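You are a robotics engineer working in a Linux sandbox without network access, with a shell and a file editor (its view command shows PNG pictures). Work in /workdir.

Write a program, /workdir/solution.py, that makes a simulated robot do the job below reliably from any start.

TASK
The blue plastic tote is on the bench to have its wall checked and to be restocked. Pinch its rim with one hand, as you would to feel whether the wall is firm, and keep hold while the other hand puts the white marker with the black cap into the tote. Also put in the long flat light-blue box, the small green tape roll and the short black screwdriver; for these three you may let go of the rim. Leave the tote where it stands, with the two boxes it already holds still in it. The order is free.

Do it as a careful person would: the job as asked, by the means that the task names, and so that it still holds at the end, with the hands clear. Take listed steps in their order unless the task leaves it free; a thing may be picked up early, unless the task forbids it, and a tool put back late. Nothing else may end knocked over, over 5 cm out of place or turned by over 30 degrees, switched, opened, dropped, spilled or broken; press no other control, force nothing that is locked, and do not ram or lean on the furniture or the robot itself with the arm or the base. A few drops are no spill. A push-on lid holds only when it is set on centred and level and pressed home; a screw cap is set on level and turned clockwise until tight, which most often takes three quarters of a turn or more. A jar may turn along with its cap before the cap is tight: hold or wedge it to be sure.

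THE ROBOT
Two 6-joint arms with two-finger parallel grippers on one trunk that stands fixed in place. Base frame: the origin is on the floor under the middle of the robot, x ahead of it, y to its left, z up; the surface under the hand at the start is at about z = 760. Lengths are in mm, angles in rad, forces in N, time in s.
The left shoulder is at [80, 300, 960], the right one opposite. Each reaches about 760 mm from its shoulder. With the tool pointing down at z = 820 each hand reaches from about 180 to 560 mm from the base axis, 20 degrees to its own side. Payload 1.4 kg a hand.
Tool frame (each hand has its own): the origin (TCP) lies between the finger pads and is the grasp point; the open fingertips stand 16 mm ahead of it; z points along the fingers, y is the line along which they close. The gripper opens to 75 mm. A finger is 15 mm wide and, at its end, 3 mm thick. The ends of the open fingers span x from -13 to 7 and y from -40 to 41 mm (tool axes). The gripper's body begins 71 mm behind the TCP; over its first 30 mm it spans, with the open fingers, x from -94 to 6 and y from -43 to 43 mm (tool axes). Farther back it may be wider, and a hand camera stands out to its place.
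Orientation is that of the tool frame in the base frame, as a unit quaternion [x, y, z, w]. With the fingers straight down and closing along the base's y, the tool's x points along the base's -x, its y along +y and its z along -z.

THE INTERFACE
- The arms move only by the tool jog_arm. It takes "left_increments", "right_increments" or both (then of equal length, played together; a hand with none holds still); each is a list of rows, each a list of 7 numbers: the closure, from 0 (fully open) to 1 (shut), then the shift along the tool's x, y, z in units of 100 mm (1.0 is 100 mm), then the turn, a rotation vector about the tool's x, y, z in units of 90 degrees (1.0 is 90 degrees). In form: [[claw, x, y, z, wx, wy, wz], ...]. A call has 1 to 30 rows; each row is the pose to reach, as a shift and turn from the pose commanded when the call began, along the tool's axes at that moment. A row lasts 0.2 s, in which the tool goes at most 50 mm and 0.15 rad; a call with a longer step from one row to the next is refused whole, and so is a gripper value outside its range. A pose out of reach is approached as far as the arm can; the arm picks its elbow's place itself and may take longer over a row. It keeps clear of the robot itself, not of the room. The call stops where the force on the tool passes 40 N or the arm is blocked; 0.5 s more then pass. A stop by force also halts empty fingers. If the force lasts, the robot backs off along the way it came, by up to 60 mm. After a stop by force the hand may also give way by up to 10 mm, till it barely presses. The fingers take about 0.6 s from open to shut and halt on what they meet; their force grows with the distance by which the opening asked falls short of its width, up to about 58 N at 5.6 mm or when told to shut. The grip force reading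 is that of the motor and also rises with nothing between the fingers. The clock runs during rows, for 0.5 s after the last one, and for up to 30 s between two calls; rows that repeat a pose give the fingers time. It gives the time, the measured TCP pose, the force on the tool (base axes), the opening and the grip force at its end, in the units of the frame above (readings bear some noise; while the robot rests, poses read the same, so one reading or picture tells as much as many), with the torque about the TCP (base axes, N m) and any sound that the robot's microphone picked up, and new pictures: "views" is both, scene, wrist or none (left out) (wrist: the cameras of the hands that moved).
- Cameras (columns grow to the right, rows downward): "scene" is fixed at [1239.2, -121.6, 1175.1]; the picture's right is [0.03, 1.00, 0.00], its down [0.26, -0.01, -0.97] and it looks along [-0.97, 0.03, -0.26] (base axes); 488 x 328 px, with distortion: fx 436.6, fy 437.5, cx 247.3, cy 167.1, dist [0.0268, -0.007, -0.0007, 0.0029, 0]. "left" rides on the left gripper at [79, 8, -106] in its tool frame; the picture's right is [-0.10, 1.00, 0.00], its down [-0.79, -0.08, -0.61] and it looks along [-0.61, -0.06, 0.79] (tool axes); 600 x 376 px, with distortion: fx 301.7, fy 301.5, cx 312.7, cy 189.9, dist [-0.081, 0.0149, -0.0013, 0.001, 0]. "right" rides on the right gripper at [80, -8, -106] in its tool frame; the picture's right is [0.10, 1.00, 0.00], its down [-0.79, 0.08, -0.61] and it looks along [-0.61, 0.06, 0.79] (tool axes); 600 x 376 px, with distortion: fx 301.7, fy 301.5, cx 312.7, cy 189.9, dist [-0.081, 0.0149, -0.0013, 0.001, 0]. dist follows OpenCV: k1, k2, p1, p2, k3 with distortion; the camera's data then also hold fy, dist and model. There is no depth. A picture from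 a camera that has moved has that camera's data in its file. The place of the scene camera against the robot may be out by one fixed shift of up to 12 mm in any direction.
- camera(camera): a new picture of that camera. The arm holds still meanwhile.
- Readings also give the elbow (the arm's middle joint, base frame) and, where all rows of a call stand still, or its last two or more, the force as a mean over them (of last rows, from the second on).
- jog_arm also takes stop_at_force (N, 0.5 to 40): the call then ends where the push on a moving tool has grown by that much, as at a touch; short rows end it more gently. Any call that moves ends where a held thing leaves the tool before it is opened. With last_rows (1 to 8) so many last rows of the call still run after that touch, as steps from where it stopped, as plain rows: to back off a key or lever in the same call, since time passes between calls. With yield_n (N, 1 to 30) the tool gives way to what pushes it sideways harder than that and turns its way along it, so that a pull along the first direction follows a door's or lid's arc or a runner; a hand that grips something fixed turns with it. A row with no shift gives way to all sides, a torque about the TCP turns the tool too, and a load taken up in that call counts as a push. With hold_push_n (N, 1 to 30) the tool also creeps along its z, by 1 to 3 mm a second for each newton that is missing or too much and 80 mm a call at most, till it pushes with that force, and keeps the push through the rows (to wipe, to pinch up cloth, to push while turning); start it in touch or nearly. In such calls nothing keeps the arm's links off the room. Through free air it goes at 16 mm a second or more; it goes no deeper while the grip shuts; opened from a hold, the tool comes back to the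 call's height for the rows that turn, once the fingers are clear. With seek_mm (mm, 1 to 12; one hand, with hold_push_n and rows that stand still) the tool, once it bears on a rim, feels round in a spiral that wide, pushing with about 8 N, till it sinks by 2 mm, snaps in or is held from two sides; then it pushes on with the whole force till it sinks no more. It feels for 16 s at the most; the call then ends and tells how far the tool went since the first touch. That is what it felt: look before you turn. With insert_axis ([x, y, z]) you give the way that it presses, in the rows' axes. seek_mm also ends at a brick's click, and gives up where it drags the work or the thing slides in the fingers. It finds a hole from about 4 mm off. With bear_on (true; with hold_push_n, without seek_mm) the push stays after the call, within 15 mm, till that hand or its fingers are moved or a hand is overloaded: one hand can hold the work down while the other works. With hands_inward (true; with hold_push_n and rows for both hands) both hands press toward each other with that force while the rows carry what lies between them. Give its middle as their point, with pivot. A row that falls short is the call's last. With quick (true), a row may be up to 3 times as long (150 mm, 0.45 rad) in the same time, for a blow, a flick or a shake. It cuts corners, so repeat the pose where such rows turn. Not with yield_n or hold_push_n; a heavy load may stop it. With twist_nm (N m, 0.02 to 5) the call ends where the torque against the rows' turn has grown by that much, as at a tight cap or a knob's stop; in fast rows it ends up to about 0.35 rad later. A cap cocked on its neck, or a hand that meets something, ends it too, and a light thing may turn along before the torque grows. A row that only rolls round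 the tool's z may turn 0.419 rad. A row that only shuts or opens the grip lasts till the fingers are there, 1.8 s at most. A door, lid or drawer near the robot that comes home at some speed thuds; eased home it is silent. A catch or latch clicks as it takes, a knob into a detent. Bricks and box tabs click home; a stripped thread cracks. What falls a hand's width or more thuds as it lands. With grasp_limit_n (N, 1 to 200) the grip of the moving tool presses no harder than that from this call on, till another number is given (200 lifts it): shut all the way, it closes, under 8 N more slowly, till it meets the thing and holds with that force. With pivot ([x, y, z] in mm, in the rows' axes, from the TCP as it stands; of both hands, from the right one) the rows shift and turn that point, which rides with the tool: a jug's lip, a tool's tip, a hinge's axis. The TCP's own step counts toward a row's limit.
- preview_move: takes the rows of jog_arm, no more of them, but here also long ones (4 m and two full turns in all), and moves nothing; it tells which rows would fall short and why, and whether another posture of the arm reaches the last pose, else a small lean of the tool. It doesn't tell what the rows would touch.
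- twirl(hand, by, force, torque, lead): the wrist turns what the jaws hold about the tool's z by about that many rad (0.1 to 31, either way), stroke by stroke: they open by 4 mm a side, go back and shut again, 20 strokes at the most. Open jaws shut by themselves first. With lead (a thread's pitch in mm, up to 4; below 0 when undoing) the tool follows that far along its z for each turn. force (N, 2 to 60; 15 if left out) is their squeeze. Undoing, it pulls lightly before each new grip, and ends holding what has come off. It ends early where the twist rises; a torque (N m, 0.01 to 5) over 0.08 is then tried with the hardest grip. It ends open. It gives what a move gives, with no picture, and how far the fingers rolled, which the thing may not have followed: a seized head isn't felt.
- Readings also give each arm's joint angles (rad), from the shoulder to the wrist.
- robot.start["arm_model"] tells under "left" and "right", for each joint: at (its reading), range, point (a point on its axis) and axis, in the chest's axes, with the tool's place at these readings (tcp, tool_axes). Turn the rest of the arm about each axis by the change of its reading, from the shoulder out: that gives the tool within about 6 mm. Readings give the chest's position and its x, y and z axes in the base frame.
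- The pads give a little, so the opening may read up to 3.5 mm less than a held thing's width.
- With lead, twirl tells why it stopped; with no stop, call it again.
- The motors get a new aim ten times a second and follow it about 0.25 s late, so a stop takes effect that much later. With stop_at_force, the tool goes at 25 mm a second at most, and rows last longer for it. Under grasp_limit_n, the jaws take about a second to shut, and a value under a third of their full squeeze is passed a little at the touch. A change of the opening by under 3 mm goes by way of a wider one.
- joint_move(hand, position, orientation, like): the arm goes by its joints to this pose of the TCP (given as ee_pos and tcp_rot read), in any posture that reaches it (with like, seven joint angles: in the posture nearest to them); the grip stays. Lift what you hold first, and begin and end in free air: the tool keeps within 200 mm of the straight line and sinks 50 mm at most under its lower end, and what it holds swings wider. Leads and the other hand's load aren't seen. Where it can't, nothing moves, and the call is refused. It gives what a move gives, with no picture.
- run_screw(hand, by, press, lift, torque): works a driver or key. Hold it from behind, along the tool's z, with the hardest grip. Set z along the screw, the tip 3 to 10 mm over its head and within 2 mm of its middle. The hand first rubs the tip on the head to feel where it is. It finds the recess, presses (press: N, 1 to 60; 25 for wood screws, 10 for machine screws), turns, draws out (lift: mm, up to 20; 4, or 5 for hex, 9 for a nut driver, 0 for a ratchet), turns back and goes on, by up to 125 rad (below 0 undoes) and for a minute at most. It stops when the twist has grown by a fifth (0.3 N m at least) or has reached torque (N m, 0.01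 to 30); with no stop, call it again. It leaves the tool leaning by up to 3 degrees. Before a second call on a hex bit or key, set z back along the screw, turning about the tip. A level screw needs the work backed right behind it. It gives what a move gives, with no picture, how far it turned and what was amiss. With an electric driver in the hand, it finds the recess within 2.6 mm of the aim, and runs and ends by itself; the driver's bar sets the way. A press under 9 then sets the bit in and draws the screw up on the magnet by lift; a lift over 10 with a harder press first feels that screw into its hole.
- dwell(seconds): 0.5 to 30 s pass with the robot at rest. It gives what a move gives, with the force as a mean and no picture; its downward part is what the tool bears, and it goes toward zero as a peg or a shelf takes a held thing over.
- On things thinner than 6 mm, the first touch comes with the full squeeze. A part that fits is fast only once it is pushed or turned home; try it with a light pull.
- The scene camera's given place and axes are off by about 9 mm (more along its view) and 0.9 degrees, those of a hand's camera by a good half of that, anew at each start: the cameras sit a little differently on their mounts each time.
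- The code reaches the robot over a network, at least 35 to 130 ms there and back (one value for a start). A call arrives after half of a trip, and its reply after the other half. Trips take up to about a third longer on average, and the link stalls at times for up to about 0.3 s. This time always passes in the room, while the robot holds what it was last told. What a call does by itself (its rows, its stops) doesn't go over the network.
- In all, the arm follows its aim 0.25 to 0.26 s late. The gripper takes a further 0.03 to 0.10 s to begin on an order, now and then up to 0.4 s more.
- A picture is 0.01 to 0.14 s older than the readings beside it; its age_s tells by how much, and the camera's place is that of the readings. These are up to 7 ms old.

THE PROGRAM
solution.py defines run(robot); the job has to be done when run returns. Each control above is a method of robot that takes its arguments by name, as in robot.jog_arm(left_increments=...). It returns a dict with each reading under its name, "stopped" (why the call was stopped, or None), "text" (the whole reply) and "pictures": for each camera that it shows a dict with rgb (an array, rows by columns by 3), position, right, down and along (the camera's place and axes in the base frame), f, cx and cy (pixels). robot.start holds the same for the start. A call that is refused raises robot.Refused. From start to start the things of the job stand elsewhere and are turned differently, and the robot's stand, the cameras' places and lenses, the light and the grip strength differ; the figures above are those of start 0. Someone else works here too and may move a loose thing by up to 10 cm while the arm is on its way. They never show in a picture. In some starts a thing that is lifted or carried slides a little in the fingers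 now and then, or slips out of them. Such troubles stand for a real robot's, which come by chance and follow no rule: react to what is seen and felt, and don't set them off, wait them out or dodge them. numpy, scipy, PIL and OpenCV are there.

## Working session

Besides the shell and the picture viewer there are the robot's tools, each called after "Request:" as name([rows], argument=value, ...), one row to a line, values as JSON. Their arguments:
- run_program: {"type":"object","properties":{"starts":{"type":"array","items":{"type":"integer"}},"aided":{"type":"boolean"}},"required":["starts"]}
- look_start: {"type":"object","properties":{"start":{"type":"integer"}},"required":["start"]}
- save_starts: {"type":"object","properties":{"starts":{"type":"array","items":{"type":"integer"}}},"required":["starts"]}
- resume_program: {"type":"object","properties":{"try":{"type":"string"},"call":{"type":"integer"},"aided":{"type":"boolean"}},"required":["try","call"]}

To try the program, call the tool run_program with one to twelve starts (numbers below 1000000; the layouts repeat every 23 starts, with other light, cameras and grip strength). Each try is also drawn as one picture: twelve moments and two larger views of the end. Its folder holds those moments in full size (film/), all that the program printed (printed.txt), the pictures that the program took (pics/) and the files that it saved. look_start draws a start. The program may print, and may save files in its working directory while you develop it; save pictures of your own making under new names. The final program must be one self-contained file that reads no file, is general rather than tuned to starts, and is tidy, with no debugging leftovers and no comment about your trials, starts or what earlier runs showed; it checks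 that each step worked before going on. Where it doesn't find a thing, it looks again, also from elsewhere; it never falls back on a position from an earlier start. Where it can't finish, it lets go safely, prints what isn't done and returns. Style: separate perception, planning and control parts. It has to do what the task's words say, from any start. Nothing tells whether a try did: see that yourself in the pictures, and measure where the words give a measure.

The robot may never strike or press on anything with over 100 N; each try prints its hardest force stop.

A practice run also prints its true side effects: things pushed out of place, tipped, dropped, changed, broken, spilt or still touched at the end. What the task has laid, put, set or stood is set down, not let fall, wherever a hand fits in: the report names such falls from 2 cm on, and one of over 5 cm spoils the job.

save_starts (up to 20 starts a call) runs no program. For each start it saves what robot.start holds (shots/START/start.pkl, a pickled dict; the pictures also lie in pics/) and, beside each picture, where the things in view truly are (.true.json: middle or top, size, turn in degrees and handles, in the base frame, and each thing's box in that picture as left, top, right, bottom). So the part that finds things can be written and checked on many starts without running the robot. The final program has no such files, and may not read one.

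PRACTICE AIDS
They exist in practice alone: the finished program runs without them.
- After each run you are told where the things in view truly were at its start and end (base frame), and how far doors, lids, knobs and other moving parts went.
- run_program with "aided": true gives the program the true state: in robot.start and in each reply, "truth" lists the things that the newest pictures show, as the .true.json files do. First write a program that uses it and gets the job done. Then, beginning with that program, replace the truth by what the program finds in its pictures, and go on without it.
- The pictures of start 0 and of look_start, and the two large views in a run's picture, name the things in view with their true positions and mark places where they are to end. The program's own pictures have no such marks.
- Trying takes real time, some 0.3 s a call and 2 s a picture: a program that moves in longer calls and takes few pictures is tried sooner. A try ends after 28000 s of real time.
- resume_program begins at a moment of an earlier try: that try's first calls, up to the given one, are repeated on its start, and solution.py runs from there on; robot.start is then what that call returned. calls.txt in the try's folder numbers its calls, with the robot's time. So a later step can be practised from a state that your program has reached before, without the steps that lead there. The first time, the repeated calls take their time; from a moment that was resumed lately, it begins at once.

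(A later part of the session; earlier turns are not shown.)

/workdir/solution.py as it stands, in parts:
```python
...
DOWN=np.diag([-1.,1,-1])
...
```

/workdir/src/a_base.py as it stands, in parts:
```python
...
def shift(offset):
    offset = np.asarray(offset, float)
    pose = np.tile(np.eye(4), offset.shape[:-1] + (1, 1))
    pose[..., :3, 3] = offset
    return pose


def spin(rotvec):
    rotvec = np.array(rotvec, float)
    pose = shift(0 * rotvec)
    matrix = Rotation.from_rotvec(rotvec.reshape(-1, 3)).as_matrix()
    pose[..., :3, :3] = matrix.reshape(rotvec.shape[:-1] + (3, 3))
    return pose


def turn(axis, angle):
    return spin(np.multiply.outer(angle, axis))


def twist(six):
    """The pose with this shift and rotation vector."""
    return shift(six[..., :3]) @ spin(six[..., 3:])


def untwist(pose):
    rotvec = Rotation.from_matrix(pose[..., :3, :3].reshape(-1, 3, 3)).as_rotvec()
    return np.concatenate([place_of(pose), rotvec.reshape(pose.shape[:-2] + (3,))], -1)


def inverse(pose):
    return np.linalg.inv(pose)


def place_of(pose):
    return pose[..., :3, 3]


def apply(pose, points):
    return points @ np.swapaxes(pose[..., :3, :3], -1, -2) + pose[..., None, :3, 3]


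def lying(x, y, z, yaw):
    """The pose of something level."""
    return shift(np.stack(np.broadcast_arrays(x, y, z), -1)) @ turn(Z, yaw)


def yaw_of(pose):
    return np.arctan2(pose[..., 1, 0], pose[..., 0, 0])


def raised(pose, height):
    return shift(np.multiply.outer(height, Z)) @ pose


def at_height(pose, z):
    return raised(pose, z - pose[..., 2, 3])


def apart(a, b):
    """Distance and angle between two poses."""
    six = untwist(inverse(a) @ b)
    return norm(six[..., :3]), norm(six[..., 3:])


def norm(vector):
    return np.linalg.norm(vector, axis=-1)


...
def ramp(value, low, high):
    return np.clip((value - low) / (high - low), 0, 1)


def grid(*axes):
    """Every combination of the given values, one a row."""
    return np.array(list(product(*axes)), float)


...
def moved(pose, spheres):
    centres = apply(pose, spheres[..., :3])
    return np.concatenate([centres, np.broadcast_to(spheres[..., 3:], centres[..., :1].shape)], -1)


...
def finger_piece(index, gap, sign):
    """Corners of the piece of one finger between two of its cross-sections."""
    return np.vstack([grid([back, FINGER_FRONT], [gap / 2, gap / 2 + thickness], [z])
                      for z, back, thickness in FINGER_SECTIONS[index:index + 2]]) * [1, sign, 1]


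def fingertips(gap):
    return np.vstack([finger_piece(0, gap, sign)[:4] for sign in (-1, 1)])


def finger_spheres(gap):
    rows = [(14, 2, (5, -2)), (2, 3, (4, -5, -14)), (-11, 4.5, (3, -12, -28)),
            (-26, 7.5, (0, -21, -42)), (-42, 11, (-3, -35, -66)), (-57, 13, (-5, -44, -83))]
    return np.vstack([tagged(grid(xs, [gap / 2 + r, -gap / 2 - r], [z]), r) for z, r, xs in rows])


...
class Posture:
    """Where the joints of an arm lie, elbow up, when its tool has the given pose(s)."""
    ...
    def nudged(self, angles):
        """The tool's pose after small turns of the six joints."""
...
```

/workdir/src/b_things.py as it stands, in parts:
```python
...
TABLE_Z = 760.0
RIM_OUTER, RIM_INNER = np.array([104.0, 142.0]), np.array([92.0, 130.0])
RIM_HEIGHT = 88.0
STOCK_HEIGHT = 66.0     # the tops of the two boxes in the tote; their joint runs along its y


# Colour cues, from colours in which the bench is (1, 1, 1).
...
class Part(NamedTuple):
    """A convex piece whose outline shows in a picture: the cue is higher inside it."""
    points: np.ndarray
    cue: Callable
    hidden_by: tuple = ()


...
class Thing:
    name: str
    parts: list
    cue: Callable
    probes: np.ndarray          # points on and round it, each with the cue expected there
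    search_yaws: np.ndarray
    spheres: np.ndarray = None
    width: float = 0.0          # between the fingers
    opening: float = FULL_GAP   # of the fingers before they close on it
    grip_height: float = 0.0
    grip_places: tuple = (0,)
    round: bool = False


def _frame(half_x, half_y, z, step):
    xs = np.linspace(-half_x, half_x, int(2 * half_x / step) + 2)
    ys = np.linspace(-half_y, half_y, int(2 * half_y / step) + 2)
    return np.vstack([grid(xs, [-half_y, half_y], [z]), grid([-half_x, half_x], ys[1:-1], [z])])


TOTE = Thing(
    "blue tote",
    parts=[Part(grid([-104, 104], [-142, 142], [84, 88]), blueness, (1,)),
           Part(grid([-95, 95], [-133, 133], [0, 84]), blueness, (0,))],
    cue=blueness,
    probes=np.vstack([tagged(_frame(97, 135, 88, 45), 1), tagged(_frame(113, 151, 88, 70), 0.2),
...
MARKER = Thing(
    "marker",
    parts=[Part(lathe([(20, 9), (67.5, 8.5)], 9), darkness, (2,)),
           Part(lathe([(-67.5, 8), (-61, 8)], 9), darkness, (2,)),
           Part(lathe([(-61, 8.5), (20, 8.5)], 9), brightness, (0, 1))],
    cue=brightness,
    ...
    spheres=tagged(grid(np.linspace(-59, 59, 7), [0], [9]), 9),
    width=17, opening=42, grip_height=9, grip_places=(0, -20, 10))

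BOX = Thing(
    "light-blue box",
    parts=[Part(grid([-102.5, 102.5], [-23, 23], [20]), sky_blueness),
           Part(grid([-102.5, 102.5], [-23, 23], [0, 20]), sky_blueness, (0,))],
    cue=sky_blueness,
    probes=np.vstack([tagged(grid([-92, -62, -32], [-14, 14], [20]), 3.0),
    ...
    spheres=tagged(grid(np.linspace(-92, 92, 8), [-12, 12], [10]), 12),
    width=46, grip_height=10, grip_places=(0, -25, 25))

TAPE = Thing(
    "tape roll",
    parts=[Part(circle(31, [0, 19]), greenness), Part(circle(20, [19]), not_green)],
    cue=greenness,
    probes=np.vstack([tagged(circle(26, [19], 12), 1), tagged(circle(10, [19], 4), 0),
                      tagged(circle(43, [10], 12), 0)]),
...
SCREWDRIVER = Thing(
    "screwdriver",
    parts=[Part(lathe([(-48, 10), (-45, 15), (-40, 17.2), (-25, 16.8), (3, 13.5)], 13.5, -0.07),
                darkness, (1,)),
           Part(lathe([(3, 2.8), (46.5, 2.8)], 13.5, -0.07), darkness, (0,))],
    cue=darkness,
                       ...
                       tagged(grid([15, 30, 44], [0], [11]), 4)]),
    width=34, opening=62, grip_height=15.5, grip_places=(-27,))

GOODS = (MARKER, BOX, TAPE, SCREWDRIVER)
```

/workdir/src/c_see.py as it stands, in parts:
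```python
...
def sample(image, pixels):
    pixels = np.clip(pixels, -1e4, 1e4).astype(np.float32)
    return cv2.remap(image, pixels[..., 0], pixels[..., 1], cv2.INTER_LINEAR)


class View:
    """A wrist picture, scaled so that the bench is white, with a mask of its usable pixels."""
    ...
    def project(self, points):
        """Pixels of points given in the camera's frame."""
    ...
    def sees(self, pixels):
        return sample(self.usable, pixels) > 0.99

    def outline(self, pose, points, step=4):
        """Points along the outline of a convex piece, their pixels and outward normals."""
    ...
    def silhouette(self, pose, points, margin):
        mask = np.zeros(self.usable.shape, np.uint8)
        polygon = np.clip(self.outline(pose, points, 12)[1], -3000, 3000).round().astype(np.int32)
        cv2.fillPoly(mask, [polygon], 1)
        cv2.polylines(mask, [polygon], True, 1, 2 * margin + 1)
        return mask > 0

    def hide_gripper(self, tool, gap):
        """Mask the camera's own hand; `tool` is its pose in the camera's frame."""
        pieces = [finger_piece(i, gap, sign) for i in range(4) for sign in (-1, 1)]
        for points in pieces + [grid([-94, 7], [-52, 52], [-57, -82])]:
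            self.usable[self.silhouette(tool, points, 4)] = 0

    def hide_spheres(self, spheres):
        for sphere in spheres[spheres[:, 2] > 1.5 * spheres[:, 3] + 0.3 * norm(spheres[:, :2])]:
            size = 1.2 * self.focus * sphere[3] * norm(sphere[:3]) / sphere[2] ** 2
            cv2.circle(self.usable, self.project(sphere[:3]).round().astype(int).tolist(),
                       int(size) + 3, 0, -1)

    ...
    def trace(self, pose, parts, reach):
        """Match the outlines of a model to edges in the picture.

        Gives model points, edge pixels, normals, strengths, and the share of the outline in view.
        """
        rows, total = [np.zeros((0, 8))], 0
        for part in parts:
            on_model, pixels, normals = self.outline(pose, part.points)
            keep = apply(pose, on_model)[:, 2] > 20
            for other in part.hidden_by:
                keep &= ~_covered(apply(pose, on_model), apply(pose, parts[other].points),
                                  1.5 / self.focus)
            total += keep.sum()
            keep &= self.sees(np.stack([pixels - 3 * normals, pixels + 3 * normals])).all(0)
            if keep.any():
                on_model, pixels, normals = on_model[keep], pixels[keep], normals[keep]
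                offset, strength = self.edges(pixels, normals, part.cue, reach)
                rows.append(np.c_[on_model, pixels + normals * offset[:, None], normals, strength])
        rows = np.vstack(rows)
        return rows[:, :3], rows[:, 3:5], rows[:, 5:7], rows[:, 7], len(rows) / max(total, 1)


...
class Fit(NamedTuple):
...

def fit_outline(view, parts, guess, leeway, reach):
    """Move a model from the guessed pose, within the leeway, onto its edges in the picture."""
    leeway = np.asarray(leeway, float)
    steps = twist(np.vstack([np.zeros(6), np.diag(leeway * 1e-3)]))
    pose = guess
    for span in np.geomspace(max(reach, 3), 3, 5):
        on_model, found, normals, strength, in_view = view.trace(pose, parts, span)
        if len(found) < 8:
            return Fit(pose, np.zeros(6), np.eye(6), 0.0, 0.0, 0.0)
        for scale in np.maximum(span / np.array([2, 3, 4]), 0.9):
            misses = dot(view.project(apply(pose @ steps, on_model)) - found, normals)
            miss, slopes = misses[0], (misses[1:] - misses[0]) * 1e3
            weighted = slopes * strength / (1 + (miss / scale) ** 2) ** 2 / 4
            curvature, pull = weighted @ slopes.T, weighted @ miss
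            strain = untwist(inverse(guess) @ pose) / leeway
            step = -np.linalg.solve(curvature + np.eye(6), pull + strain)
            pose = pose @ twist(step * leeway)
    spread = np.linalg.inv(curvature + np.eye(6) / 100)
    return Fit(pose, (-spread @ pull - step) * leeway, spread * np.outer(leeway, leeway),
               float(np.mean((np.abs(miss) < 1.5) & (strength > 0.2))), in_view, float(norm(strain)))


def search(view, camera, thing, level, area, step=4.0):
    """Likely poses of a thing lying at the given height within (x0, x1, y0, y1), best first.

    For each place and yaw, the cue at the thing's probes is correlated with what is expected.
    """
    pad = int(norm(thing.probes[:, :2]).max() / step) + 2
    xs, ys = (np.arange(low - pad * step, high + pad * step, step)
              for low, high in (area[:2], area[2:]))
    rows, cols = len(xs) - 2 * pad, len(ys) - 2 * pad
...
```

```bash
cd /workdir; python - <<'EOF'
s=open('src/c_see.py').read()
old=s[s.index('def fit_outline'):s.index('def search(')]
new='''def fit_outline(view, parts, guess, leeway, reach):
    """Move a model from the guessed pose, within the leeway, onto its edges in the picture.

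    A seventh unknown is the fraction of a pixel by which blur shifts all edges outward.
    """
    leeway = np.asarray(leeway, float)
    steps = twist(np.vstack([np.zeros(6), np.diag(leeway * 1e-3)]))
    pose, blur, blur_leeway = guess, 0.0, 0.5
    for span in np.geomspace(max(reach, 3), 3, 5):
        on_model, found, normals, strength, in_view = view.trace(pose, parts, span)
        if len(found) < 8:
            return Fit(pose, np.zeros(6), np.eye(6), 0.0, 0.0, 0.0)
        for scale in np.maximum(span / np.array([2, 3, 4]), 0.9):
            misses = dot(view.project(apply(pose @ steps, on_model)) - found, normals)
            miss = misses[0] + blur * blur_leeway
            slopes = np.vstack([(misses[1:] - misses[0]) * 1e3, np.full(len(miss), blur_leeway)])
            weighted = slopes * strength / (1 + (miss / scale) ** 2) ** 2 / 2
            curvature, pull = weighted @ slopes.T, weighted @ miss
            strain = untwist(inverse(guess) @ pose) / leeway
            step = -np.linalg.solve(curvature + np.eye(7), pull + np.r_[strain, blur])
            pose, blur = pose @ twist(step[:6] * leeway), blur + step[6]
    spread = np.linalg.inv(curvature + np.diag([0.01] * 6 + [1]))
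    offset = -spread @ (pull + np.r_[np.zeros(6), blur - step[6]]) - step
    support = np.mean((np.abs(miss) < 1.5) & (strength > 0.2))
    return Fit(pose, offset[:6] * leeway, spread[:6, :6] * np.outer(leeway, leeway),
               float(support), in_view, float(norm(strain)))


'''
s=s.replace(old,new).replace("        for part in parts:\n            on_model, pixels","        for part in (part for part in parts if part.cue):\n            on_model, pixels")
open('src/c_see.py','w').write(s)
s=open('src/b_things.py').read()
s=s.replace('''    """A convex piece whose outline shows in a picture: the cue is higher inside it."""
    points: np.ndarray
    cue: Callable
''','''    """A convex piece: the cue is higher inside its outline. Without a cue it only hides others."""
    points: np.ndarray
    cue: Callable = None
''')
s=s.replace('''    round: bool = False

''','''    round: bool = False
    max_roll: float = 8 * DEG   # about its length, when it is set down
    spot_yaws: tuple = tuple(np.arange(0, 360, 30) * DEG)

    @property
    def length(self):
        return 2 * max(norm(part.points[:, :2]).max() for part in self.parts)

    @property
    def height(self):
        return max(part.points[:, 2].max() for part in self.parts)

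''')
s=s.replace("grip_places=(0, -20, 10))","grip_places=(0, -20, 10), max_roll=24 * DEG,\n    spot_yaws=LENGTHWISE)")
s=s.replace("grip_places=(0, -25, 25))","grip_places=(0, -25, 25), spot_yaws=LENGTHWISE)")
s=s.replace("grip_places=(-27,))","grip_places=(-27,), max_roll=24 * DEG)")
s=s.replace("runs along its y\n","runs along its y\nLENGTHWISE = (90 * DEG, -90 * DEG)\n")
open('src/b_things.py','w').write(s)
EOF
cat > src/d_world.py <<'EOF'
class World:
    """Kalman filter over where the things lie and how far each hand is from where it reads.

    A hand's error is a fixed offset of each joint plus some play that changes as it moves.
    """

    JOINT_OFFSETS = np.full(6, 1.5 * DEG)
    PLAY = np.array([3, 3, 3, 0.012, 0.012, 0.012])
    UNKNOWN = np.array([100, 100, 1.0])

    def __init__(self):
        self.slots = {side: np.arange(12) + 12 * i for i, side in enumerate(SIDES)}
        self.slots.update({thing: np.arange(3) + 24 + 3 * i
                           for i, thing in enumerate((TOTE,) + GOODS)})
        spread = np.r_[np.tile(np.r_[self.JOINT_OFFSETS, self.PLAY], 2), np.tile(self.UNKNOWN, 5)]
        self.state, self.covariance = np.zeros(len(spread)), np.diag(spread ** 2)
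        self.levels = {}

    def knows(self, thing):
        return thing in self.levels

    def forget(self, thing):
        self.levels.pop(thing, None)

    def put(self, thing, pose, level):
        """Start the estimate of a thing anew."""
        slot = self.slots[thing]
        self.levels[thing] = level
        self.state[slot] = pose[0, 3], pose[1, 3], yaw_of(pose)
        self.covariance[slot, :] = self.covariance[:, slot] = 0
        self.covariance[slot, slot] = self.UNKNOWN ** 2

    def pose(self, thing, state=None):
        x, y, yaw = (self.state if state is None else state)[..., self.slots[thing]].T
        return lying(x, y, self.levels[thing], yaw)

    def true_tool(self, side, read, state=None):
        error = (self.state if state is None else state)[..., self.slots[side]]
        return Posture(side, read).nudged(error[..., :6]) @ twist(error[..., 6:])

    def read_tool(self, side, true):
        """What the hand will read when it truly has this pose."""
        first = true @ inverse(self.true_tool(side, true)) @ true
        return first @ inverse(self.true_tool(side, first)) @ true

    def hand_moved(self, side, before, after):
        distance, angle = apart(before, after)
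        kept, slot = np.exp(-(distance + 200 * angle + 2) / 300), self.slots[side][6:]
        self.state[slot] *= kept
        self.covariance[slot, :] *= kept
        self.covariance[:, slot] *= kept
        self.covariance[slot, slot] += (1 - kept ** 2) * self.PLAY ** 2

    def update(self, thing, shot, mount, fit):
        """Take in a sighting. One that doesn't agree with the estimate means the thing has moved."""
        state, covariance, surprise = self._weigh(thing, shot, mount, fit)
        if surprise > 30:
            self.put(thing, self.true_tool(shot.side, shot.read) @ mount @ fit.pose, self.levels[thing])
            state, covariance, surprise = self._weigh(thing, shot, mount, fit)
        if surprise <= 30:
            self.state, self.covariance = state, covariance

    def _weigh(self, thing, shot, mount, fit):
        sight = place_of(inverse(fit.pose))
        noise = fit.spread + np.diag(np.r_[0.7, 0.7, 1.0, np.full(3, 2.5 / thing.length)] ** 2)
        noise[:3, :3] += np.outer(sight, sight) / thing.length ** 2
        steps = np.vstack([np.zeros(len(self.state)), 1e-5 * np.eye(len(self.state))])
        state = self.state
        for _ in range(3):
            camera = self.true_tool(shot.side, shot.read, state + steps) @ mount
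            expected = untwist(inverse(camera @ fit.pose) @ self.pose(thing, state + steps))
            slopes = (expected[1:] - expected[0]).T / 1e-5
            news = fit.offset - expected[0] + slopes @ (state - self.state)
            weight = np.linalg.inv(slopes @ self.covariance @ slopes.T + noise)
            gain = self.covariance @ slopes.T @ weight
            state = self.state + gain @ news
        kept = np.eye(len(state)) - gain @ slopes
        return state, kept @ self.covariance @ kept.T + gain @ noise @ gain.T, news @ weight @ news


class Shot(NamedTuple):
    """A wrist picture, with what is needed to make sense of it."""
    side: str
    picture: dict
    read: np.ndarray
    gap: float
    other_arm: np.ndarray       # spheres


class Eyes:
    """Finds the things in wrist pictures and keeps the world up to date."""

    BENCH_AREA = (280, 720, -680, 680)

    def __init__(self, world):
        self.world = world
        self.mounts = dict(CAMERA_MOUNTS)
        self.bench_colours = {}

    def calibrate(self, shots):
        """Learn the bench's colour, and from the fingers how the camera sits on its hand."""
        side, gap = shots[0].side, shots[0].gap
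        tool = inverse(CAMERA_MOUNTS[side])
        bench = grid(np.arange(390, 580, 8), SIDES[side] * np.arange(180, 560, 8), [TABLE_Z])
        colours = []
        for shot in shots:
            view = View(shot.picture, 1)
            view.hide_gripper(tool, gap)
            pixels = view.project(apply(tool @ inverse(shot.read), bench))[None]
            colours.append(sample(view.image, pixels)[view.sees(pixels)])
        self.bench_colours[side] = np.median(np.vstack(colours), 0)
        brightest = np.max([shot.picture["rgb"] for shot in shots], 0)
        view = View({**shots[0].picture, "rgb": brightest}, self.bench_colours[side])
        view.usable[270:] = 0
        fingers = []
        for sign in (-1, 1):
            tip = len(fingers)
            fingers += [Part(finger_piece(0, gap, sign), darkness, (tip + 1,)),
                        Part(finger_piece(1, gap, sign), darkness, (tip, tip + 2)),
                        Part(finger_piece(2, gap, sign))]
        for reach in (30, 8):
            tool = fit_outline(view, fingers, tool, [4, 4, 4, 0.006, 0.006, 0.006], reach).pose
        self.mounts[side] = inverse(tool)

    def observe(self, shot, wanted, held=None, in_hand=None):
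        """Check the known things that are in view and search for the wanted ones.

        Gives the things seen.
        """
        view = self._view(shot)
        if held:
            view.usable[self._cover(view, held, inverse(self.mounts[shot.side]) @ in_hand, 8)] = 0
        seen = [TOTE] if self._sight(view, shot, TOTE, TABLE_Z, TOTE in wanted) else []
        usable = view.usable.copy()
        for level in (TABLE_Z, TABLE_Z + STOCK_HEIGHT):
            if self.world.knows(TOTE):
                tote = self._cover(view, TOTE, inverse(self._camera(shot)) @ self.world.pose(TOTE), 2)
                view.usable = usable * (~tote if level == TABLE_Z else tote)
            elif level != TABLE_Z:
                break
            seen += [thing for thing in GOODS if thing is not held and thing not in seen
                     and self._sight(view, shot, thing, level, thing in wanted)]
        return seen

    def in_hand(self, shot, thing, guess):
        """The pose of a held thing in the tool's frame; the guess, if it can't be made out."""
        mount = self.mounts[shot.side]
        fit = fit_outline(self._view(shot), thing.parts, inverse(mount) @ guess,
                          [6, 0.5, 3, 0.01, 0.12, 0.02], 16)
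        return mount @ fit.pose if fit.support > 0.5 else guess

    def _camera(self, shot):
        return self.world.true_tool(shot.side, shot.read) @ self.mounts[shot.side]

    def _view(self, shot):
        view = View(shot.picture, self.bench_colours[shot.side])
        view.hide_gripper(inverse(self.mounts[shot.side]), shot.gap)
        view.hide_spheres(moved(inverse(self._camera(shot)), shot.other_arm))
        return view

    @staticmethod
    def _cover(view, thing, pose, margin):
        return np.any([view.silhouette(pose, part.points, margin) for part in thing.parts], 0)

    def _sight(self, view, shot, thing, level, wanted):
        """Look for a thing at one height: where it was, and, if it is wanted, anywhere."""
        camera = self._camera(shot)
        fits = []
        if self.world.levels.get(thing) == level:
            fits.append(self._fit(view, camera, thing, self.world.pose(thing)))
        if wanted and not any(self._convincing(thing, fit) for fit in fits):
            fits = [self._fit(view, camera, thing, pose)
                    for pose, _ in search(view, camera, thing, level, self.BENCH_AREA)]
            fits = sorted((fit for fit in fits if self._convincing(thing, fit)),
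                          key=lambda fit: -fit.support)
            if fits:
                self.world.put(thing, camera @ fits[0].pose, level)
        if not fits or not self._convincing(thing, fits[0]):
            return False
        self.world.update(thing, shot, self.mounts[shot.side], fits[0])
        return True

    @staticmethod
    def _fit(view, camera, thing, pose):
        guess = inverse(camera) @ pose
        reach = np.clip(10 * view.focus / norm(place_of(guess)), 8, 20)
        return fit_outline(view, thing.parts, guess, [12, 12, 8, 0.04, 0.04, 0.12], reach)

    @staticmethod
    def _convincing(thing, fit):
        return fit.support > 0.5 and fit.in_view > (0.2 if thing is TOTE else 0.45) and fit.strain < 5


EOF
cat > src/e_plan.py <<'EOF'
# ======================================================================================
# Planning
# ======================================================================================

BLOCKED = 100.0             # the cost of what can't be done
TIP_CLEARANCE = 2.0         # between the fingertips and the surface under a thing
RELEASE_WIDENING = 9.0
PINCH_OPENING = 38.0
CARRY_Z = TABLE_Z + RIM_HEIGHT + 40     # of the TCP, with a load
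TRAVEL_Z = TABLE_Z + RIM_HEIGHT + 70    # of the TCP, empty


def upright(position, heading, lean):
    """A tool pose with the camera behind it, leaning so that the fingers point ahead."""
    return shift(position) @ turn(Z, heading) @ turn(Y, -lean) @ DOWN


def route(side, start, goal, step):
    """Poses that lead from start to goal, drawn in toward the shoulder where out of reach."""
    sweep = Posture(side, goal).heading - Posture(side, start).heading
    rest = untwist(turn(Z, -sweep) @ goal @ inverse(start))[3:]
    way = place_of(goal) - place_of(start)
    count = int(max(norm(way), 260 * (abs(sweep) + norm(rest))) / step) + 1
    share = np.arange(1, count + 1) / count
    poses = (shift(place_of(start) + np.outer(share, way)) @ turn(Z, share * sweep)
             @ spin(np.outer(share, rest)) @ shift(-place_of(start)) @ start)
    return within_reach(side, poses)


def within_reach(side, poses):
    pulls = np.multiply.outer(np.arange(0, 160, 2.0), -Posture(side, poses).outward)
    choices = shift(pulls) @ poses
    first = np.argmax(Posture(side, choices).reach_slack > 3, 0)
    return choices[first, np.arange(len(poses))]


def clear_of_walls(tote, spheres):
    """The least distance of each set of spheres from the tote's walls."""
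    local = apply(inverse(tote), spheres[..., :3])
    flat = np.abs(local[..., :2])
    outside = np.concatenate([flat - RIM_OUTER, local[..., 2:] - RIM_HEIGHT], -1)
    outer = norm(np.maximum(outside, 0)) + np.minimum(outside.max(-1), 0)
    inner = (RIM_INNER - flat).min(-1)
    distance = np.where(inner > 0, np.hypot(inner, np.maximum(outside[..., 2], 0)), outer)
    return (distance - spheres[..., 3]).min(-1)


def clear_of(obstacle, spheres):
    """The least distance of each set of spheres from the obstacle's spheres."""
    flat, least = spheres.reshape(-1, 4), np.inf
    for sphere in obstacle:
        least = np.minimum(least, cdist(flat[:, :3], sphere[None, :3])[:, 0] - sphere[3])
    return (least - flat[:, 3]).reshape(spheres.shape[:-1]).min(-1)


def squeeze_cost(room, ample, least):
    return np.where(room < least, BLOCKED, 3 * ramp(room, ample, least) ** 2)


def rolled(thing, angle):
    """A turn about the line along which a thing is gripped."""
    return shift(thing.grip_height * Z) @ turn(X, angle) @ shift(-thing.grip_height * Z)


def tips_height(tool, gap):
    return apply(tool, fingertips(gap))[..., 2].min(-1)


class Transfer(NamedTuple):
    thing: Thing
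    side: str
    grip: np.ndarray        # the tool's pose in the thing's frame, as it lies
    in_hand: np.ndarray     # the thing's pose in the tool's frame, once it is held
    spot: np.ndarray        # the thing's pose in the tote's frame, as it is let go
    cost: float


class Planner:
    """Chooses grips, spots in the tote and the place of the pinch, by what they cost."""

    def __init__(self, world):
        self.world = world

    def side_for(self, thing):
        return "left" if self.world.pose(thing)[1, 3] > self.world.pose(TOTE)[1, 3] else "right"

    def transfers(self, things, side, other_arm):
        """The best transfer of the first thing that leaves room for the rest; None if there is none."""
        first = self._options(things[0], side, other_arm, things)
        options = [first] + [self._options(thing, self.side_for(thing), None, things)
                             for thing in things[1:]]
        options = [option for option in options if option is first or len(option.cost)]
        if not len(first.cost):
            return None
        axes = np.ix_(*[np.arange(len(option.cost)) for option in options])
        total = sum(option.cost.astype(np.float32)[axis] for option, axis in zip(options, axes))
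        for later in range(len(options)):
            for earlier in range(later):
                crowding = self._crowding(options[earlier], options[later])
                total = total + crowding[axes[earlier], axes[later]]
        best = np.unravel_index(total.argmin(), total.shape)[0]
        return Transfer(first.thing, side, *(column[best] for column in first[2:]))

    def pinch(self, side, thing):
        """The tool's pose, in the tote's frame, for a pinch that lets the other hand bring the thing."""
        across, along = (RIM_OUTER + RIM_INNER) / 2
        places = [(sign * across, y, 90 * DEG) for sign in (-1, 1) for y in range(-90, 91, 30)]
        places += [(x, sign * along, 0) for sign in (-1, 1) for x in range(-50, 51, 25)]
        places = np.array(places)
        flip, pitch, roll = grid([0, 180], range(-20, 31, 10), [-6, 0, 6]).T * DEG
        grips = (lying(places[:, :1], places[:, 1:2], RIM_HEIGHT - 2, places[:, 2:] + flip)
                 @ turn(X, roll) @ turn(Y, -pitch) @ DOWN @ shift([3, 0, -4]))
        tools = self.world.pose(TOTE) @ grips
        spheres = Posture(side, tools).spheres(PINCH_OPENING)
        own_side = ((spheres[..., 1] * SIDES[side]) - spheres[..., 3]).min(-1)
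        cost = (self._reach_cost(side, raised(tools, 35)) + (pitch / (30 * DEG)) ** 2
                + (roll / (6 * DEG)) ** 2
                + squeeze_cost(clear_of_walls(self.world.pose(TOTE), spheres), 7, 4))
        order = cost - own_side / 40
        best, least = None, BLOCKED
        for i in np.argsort(order.min(1))[:6]:
            k = order[i].argmin()
            transfer = self._options(thing, OTHER[side], spheres[i, k], [thing])
            total = cost[i, k] + transfer.cost.min(initial=BLOCKED)
            if total < least:
                best, least = grips[i, k], total
        return best

    def _reach_cost(self, side, tools):
        posture = Posture(side, self.world.read_tool(side, tools))
        return squeeze_cost(posture.slack, 35, 6) + 0.3 * (posture.swivel / (90 * DEG)) ** 2

    def _obstacle_cost(self, spheres, ignored, other_arm):
        room = clear_of_walls(self.world.pose(TOTE), spheres)
        for thing in GOODS:
            if self.world.knows(thing) and thing not in ignored:
                room = np.minimum(room, clear_of(moved(self.world.pose(thing), thing.spheres), spheres))
        cost = squeeze_cost(room, 16, 3)
        return cost if other_arm is None else cost + squeeze_cost(clear_of(other_arm, spheres), 55, 15)

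    def _grips(self, thing, side, other_arm):
        """For each way of holding a thing, the best way to take it up: grip, in-hand pose, cost."""
        flips, spins = ([0], np.arange(0, 360, 15)) if thing.round else ([0, 180], [0])
        along, flip, pitch = grid(thing.grip_places, flips, range(-15, 41, 5)).T[..., None]
        spin_angle, roll = grid(spins, [0] if thing.round else [0, -4, 4, -8, 8, -12, 12]).T
        hold = (lying(along, 0, thing.grip_height, flip * DEG) @ turn(Y, -pitch * DEG) @ DOWN
                @ shift(3 * X))
        attitude = turn(Z, spin_angle * DEG) @ rolled(thing, roll * DEG)
        grip = attitude @ hold
        depth = (TIP_CLEARANCE - tips_height(grip, thing.opening)) / grip[..., 2, 2]
        hold = hold @ shift(depth[..., None] * Z)
        grip = attitude @ hold
        tools = self.world.pose(thing) @ grip
        spheres = Posture(side, tools).spheres(thing.opening)
        beyond = np.where(spheres[..., 2] - spheres[..., 3] < TABLE_Z + 110,
                          spheres[..., 0] + spheres[..., 3], 0).max(-1) - tools[..., 0, 3]
        cost = (self._reach_cost(side, raised(tools, thing.height + 5))
                + self._obstacle_cost(spheres, [thing], other_arm) + 0.5 * ramp(beyond, 70, 120)
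                + (pitch / 30) ** 2 + (roll / 7) ** 2 + np.abs(along - thing.grip_places[0]) / 25)
        rows, best = np.arange(len(cost)), cost.argmin(1)
        possible = cost[rows, best] < BLOCKED
        rows, best = rows[possible], best[possible]
        return grip[rows, best], inverse(hold[rows, best]), cost[rows, best]

    @staticmethod
    def _spots(thing):
        """Poses in the tote's frame in which a thing rests wholly on the two boxes."""
        x, y, yaw = grid(range(-60, 61, 12), range(-66, 67, 22), thing.spot_yaws).T
        spots = lying(x, y, STOCK_HEIGHT, yaw)
        borne = (np.abs(moved(spots, thing.spheres)[..., :2]) <= [72, 93]).all((1, 2))
        may_roll_off = (thing is MARKER) & (x != 0)
        return spots[borne], 2.0 * may_roll_off[borne]

    def _options(self, thing, side, other_arm, to_be_moved):
        """The possible transfers of a thing, as a Transfer of arrays: the best for each spot."""
        grips, in_hands, grip_costs = self._grips(thing, side, other_arm)
        spots, spot_costs = self._spots(thing)
        tote = self.world.pose(TOTE)
        spot_costs = spot_costs + self._obstacle_cost(moved(tote @ spots, thing.spheres), to_be_moved, None)
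        rolls = np.arange(-thing.max_roll, thing.max_roll + DEG, 8 * DEG)
        s, g, r = grid(np.flatnonzero(spot_costs < BLOCKED), range(len(grips)),
                       range(len(rolls))).reshape(-1, 3).T.astype(int)
        poses = spots[s] @ rolled(thing, rolls)[r]
        tools = tote @ poses @ inverse(in_hands)[g]
        cost = spot_costs[s] + grip_costs[g] + 1.5 * (rolls[r] / thing.max_roll) ** 2
        keep = np.flatnonzero(Posture(side, tools).slack > -10)
        if len(keep):
            cost[keep] += self._reach_cost(side, at_height(tools[keep], CARRY_Z))
            keep = keep[_best_of_each(s[keep], cost[keep], 12 if other_arm is None else 60)]
        if len(keep):
            gap = thing.width + RELEASE_WIDENING
            above = at_height(tools[keep], CARRY_Z + 20)
            spheres = Posture(side, tools[keep]).spheres(gap)
            spheres = np.concatenate([spheres, Posture(side, above).spheres(gap)], 1)
            cost[keep] += self._obstacle_cost(spheres, to_be_moved, other_arm)
            keep = keep[_best_of_each(s[keep], cost[keep], 1)]
            keep = keep[_best_of_each(dot(place_of(spots[s[keep]]), [1, 1000, 0]), cost[keep],
                                      len(thing.spot_yaws) // 2)]
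        return Transfer(thing, side, grips[g[keep]], in_hands[g[keep]], poses[keep], cost[keep])

    @staticmethod
    def _crowding(earlier, later):
        """The cost of each later option beside each earlier one: the thing and its fingers need room."""
        fingers = finger_spheres(later.thing.width + RELEASE_WIDENING)[:24]
        spheres = np.concatenate([moved(later.spot, later.thing.spheres),
                                  moved(later.spot @ inverse(later.in_hand), fingers)], 1)
        room = [clear_of(moved(spot, earlier.thing.spheres), spheres) for spot in earlier.spot]
        return squeeze_cost(np.array(room), 16, 4).astype(np.float32)


def _best_of_each(groups, cost, count):
    """Indices of the cheapest possible entries, at most `count` of each group."""
    order = np.lexsort((cost, groups))
    rank = np.arange(len(order)) - np.searchsorted(groups[order], groups[order])
    return order[(rank < count) & (cost[order] < BLOCKED)]


EOF
cat > dev/common.py <<'EOF'
import pickle,json,time,glob,sys,numpy as np
for f in sorted(glob.glob('/workdir/src/[a-y]_*.py')): exec(compile(open(f).read(),f,'exec'))
np.set_printoptions(suppress=True,precision=1,linewidth=220)
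NAMES={TOTE:'blue tote',MARKER:'marker pen',BOX:'nozzle strip box',TAPE:'insulating tape',SCREWDRIVER:'stubby screwdriver'}
def layout(s):
    T={}
    for k in (s%23,s%23+23):
        for c in ('scene','left','right'):
            try: T.update({t['name']:t for t in json.load(open(f'/workdir/shots/{k}/pics/000_{c}.true.json'))['things']})
            except FileNotFoundError: pass
    return {th:lying(*T[n]['centre'][:2],760,T[n]['yaw']*DEG) for th,n in NAMES.items()}
def describe(side,tool):
    P=Posture(side,tool); a=tool[:3,2]
    return f"{side[0]} ({tool[0,3]:.0f},{tool[1,3]:.0f}) swiv {P.swivel/DEG:4.0f} tilt {np.arccos(-a[2])/DEG:2.0f} slack {P.slack:3.0f}"
EOF
cat > dev/tplan.py <<'EOF'
exec(open('/workdir/dev/common.py').read())
for s in (map(int,sys.argv[1:]) if len(sys.argv)>1 else range(23)):
    w=World(); L=layout(s)
    for th,P in L.items(): w.put(th,P,760.)
    pl=Planner(w); t0=time.time()
    pin=pl.pinch('left',MARKER)
    if pin is None: print(s,'NO PINCH'); continue
    tool=w.pose(TOTE)@pin
    print(s,'pinch',pin[:2,3],describe('left',tool),f'{time.time()-t0:.1f}s')
    rem=list(GOODS)
    while rem:
        th=rem[0]; side=pl.side_for(th); t0=time.time()
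        other=Posture('left',tool).spheres(12) if th is MARKER else Posture(OTHER[side],upright([300,-330*SIDES[side],1000],0,.2)).spheres(75)
        tr=pl.transfers(rem,side,other)
        if tr is None: print('   ',th.name,'NONE'); rem.pop(0); continue
        pt=w.pose(TOTE)@tr.spot@inverse(tr.in_hand)
        print('   ',th.name[:6].ljust(6),f'c {tr.cost:4.1f}','pick',describe(side,w.pose(th)@tr.grip),'| spot',tr.spot[:2,3],f'{yaw_of(tr.spot)/DEG:4.0f}',describe(side,pt),f'other {clear_of(other,Posture(side,pt).spheres(30)):.0f} {time.time()-t0:.1f}s')
        w.put(th,w.pose(TOTE)@tr.spot,826.); rem.pop(0)
EOF
python dev/tplan.py 0 7 11 12 17 18
```

```text
0 pinch [98.  93.6] l (386,1) swiv   28 tilt 10 slack  69 6.0s
    marker c  3.0 pick r (426,-305) swiv   21 tilt 16 slack 127 | spot [-60. -22.]  -90 r (457,-178) swiv  -29 tilt 15 slack  92 other 57 2.9s
    light- c  2.2 pick l (524,186) swiv  -69 tilt 30 slack  84 | spot [48.  0.]   90 l (457,-67) swiv   29 tilt 30 slack  51 other 151 1.2s
    tape r c  2.4 pick l (397,264) swiv   12 tilt 25 slack 171 | spot [-24.  66.] -150 l (383,-117) swiv  -20 tilt 25 slack  50 other 104 0.3s
    screwd c  1.3 pick r (520,-401) swiv   28 tilt 15 slack  78 | spot [-12. -44.]   90 r (517,-143) swiv  -31 tilt 15 slack  51 other 380 0.3s
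7 pinch [ -3.6 136. ] l (491,133) swiv   34 tilt 10 slack  53 6.6s
    marker c  1.7 pick r (557,-251) swiv   56 tilt 25 slack  67 | spot [  2.5 -22. ]   90 r (532,-28) swiv   76 tilt 29 slack  57 other 51 2.9s
    light- c  1.6 pick l (511,317) swiv    6 tilt 25 slack 141 | spot [-48.   0.]  -90 l (479,-2) swiv  -40 tilt 25 slack  50 other 244 0.4s
    tape r c  1.3 pick l (509,566) swiv  -16 tilt 30 slack  89 | spot [48. 66.]    0 l (549,76) swiv   38 tilt 30 slack  46 other 317 0.3s
    screwd c  4.3 pick r (599,-412) swiv   25 tilt 25 slack  38 | spot [ 54.3 -44. ]  -90 r (577,-8) swiv   76 tilt 34 slack  41 other 300 0.1s
11 pinch [ -20.8 -136. ] l (549,171) swiv   23 tilt 20 slack  49 5.9s
    marker c  2.7 pick r (519,-235) swiv  -62 tilt 15 slack  29 | spot [-2.5 22. ]  -90 r (551,11) swiv -106 tilt 22 slack  24 other 53 2.9s
    light- c  1.9 pick l (525,301) swiv  -25 tilt 25 slack 123 | spot [48.  0.]   90 l (501,33) swiv  -50 tilt 25 slack  42 other 282 0.4s
    tape r c  1.5 pick l (507,412) swiv   -4 tilt 30 slack 153 | spot [-48. -66.]  180 l (578,104) swiv   29 tilt 30 slack  38 other 359 0.2s
    screwd c  5.5 pick r (483,-433) swiv  -25 tilt 35 slack 174 | spot [-54.3  44. ]  -90 r (608,-36) swiv   77 tilt 42 slack  35 other 343 0.1s
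12 pinch [-29.2 136. ] l (511,86) swiv   25 tilt 20 slack  55 6.9s
    marker c  1.2 pick r (497,-291) swiv   10 tilt 25 slack 149 | spot [  1.3 -22. ]   90 r (539,-80) swiv   66 tilt 26 slack  48 other 50 3.0s
    light- c  3.2 pick l (562,174) swiv   -4 tilt 35 slack 117 | spot [-48.   0.]   90 l (492,-40) swiv  -52 tilt 35 slack  33 other 232 0.4s
    tape r c  3.4 pick l (614,467) swiv    6 tilt 35 slack  57 | spot [48.  64.6]    0 l (578,17) swiv   29 tilt 36 slack  39 other 300 0.2s
    screwd c  2.7 pick r (568,-362) swiv   27 tilt 30 slack  93 | spot [ 52.3 -44. ]  -90 r (587,-73) swiv   68 tilt 34 slack  40 other 350 0.1s
17 pinch [  53. -136.] l (441,202) swiv    7 tilt nan slack  55 5.6s
    marker c  1.0 pick r (426,-155) swiv  -17 tilt 25 slack 157 | spot [-1.3 22. ]   90 r (472,31) swiv   44 tilt 26 slack  59 other 49 3.7s
    light- c  1.4 pick l (479,389) swiv   83 tilt 10 slack  70 | spot [48.  0.]   90 l (430,71) swiv  -63 tilt 10 slack  64 other 273 0.5s
    tape r c  0.7 pick l (558,487) swiv  -23 tilt 20 slack  37 | spot [-48. -66.]  180 l (526,121) swiv   14 tilt 20 slack  59 other 376 0.4s
    screwd c  2.1 pick r (613,-425) swiv  -18 tilt 35 slack  63 | spot [-50.2  44. ]   90 r (521,32) swiv   47 tilt 36 slack  47 other 243 0.1s
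18 pinch [ 98.  -56.4] l (466,61) swiv   46 tilt 10 slack  44 11.0s
    marker c  1.9 pick r (353,-281) swiv   81 tilt 25 slack  73 | spot [ 2.5 22. ]  -90 r (413,-61) swiv  -18 tilt 29 slack 140 other 40 4.2s
    light- c  4.2 pick l (590,331) swiv  -88 tilt 13 slack  35 | spot [48.  0.]   90 l (422,-5) swiv   55 tilt 10 slack  43 other 217 0.5s
    tape r c  1.3 pick l (416,460) swiv  -21 tilt 25 slack 157 | spot [-48.  66.]  180 l (390,-107) swiv  -21 tilt 25 slack  53 other 117 0.4s
    screwd c  0.4 pick r (429,-309) swiv   68 tilt 10 slack 100 | spot [-48. -44.]  -90 r (468,-91) swiv  -10 tilt 10 slack  58 other 327 0.7s<string>:14: RuntimeWarning: invalid value encountered in arccos
```

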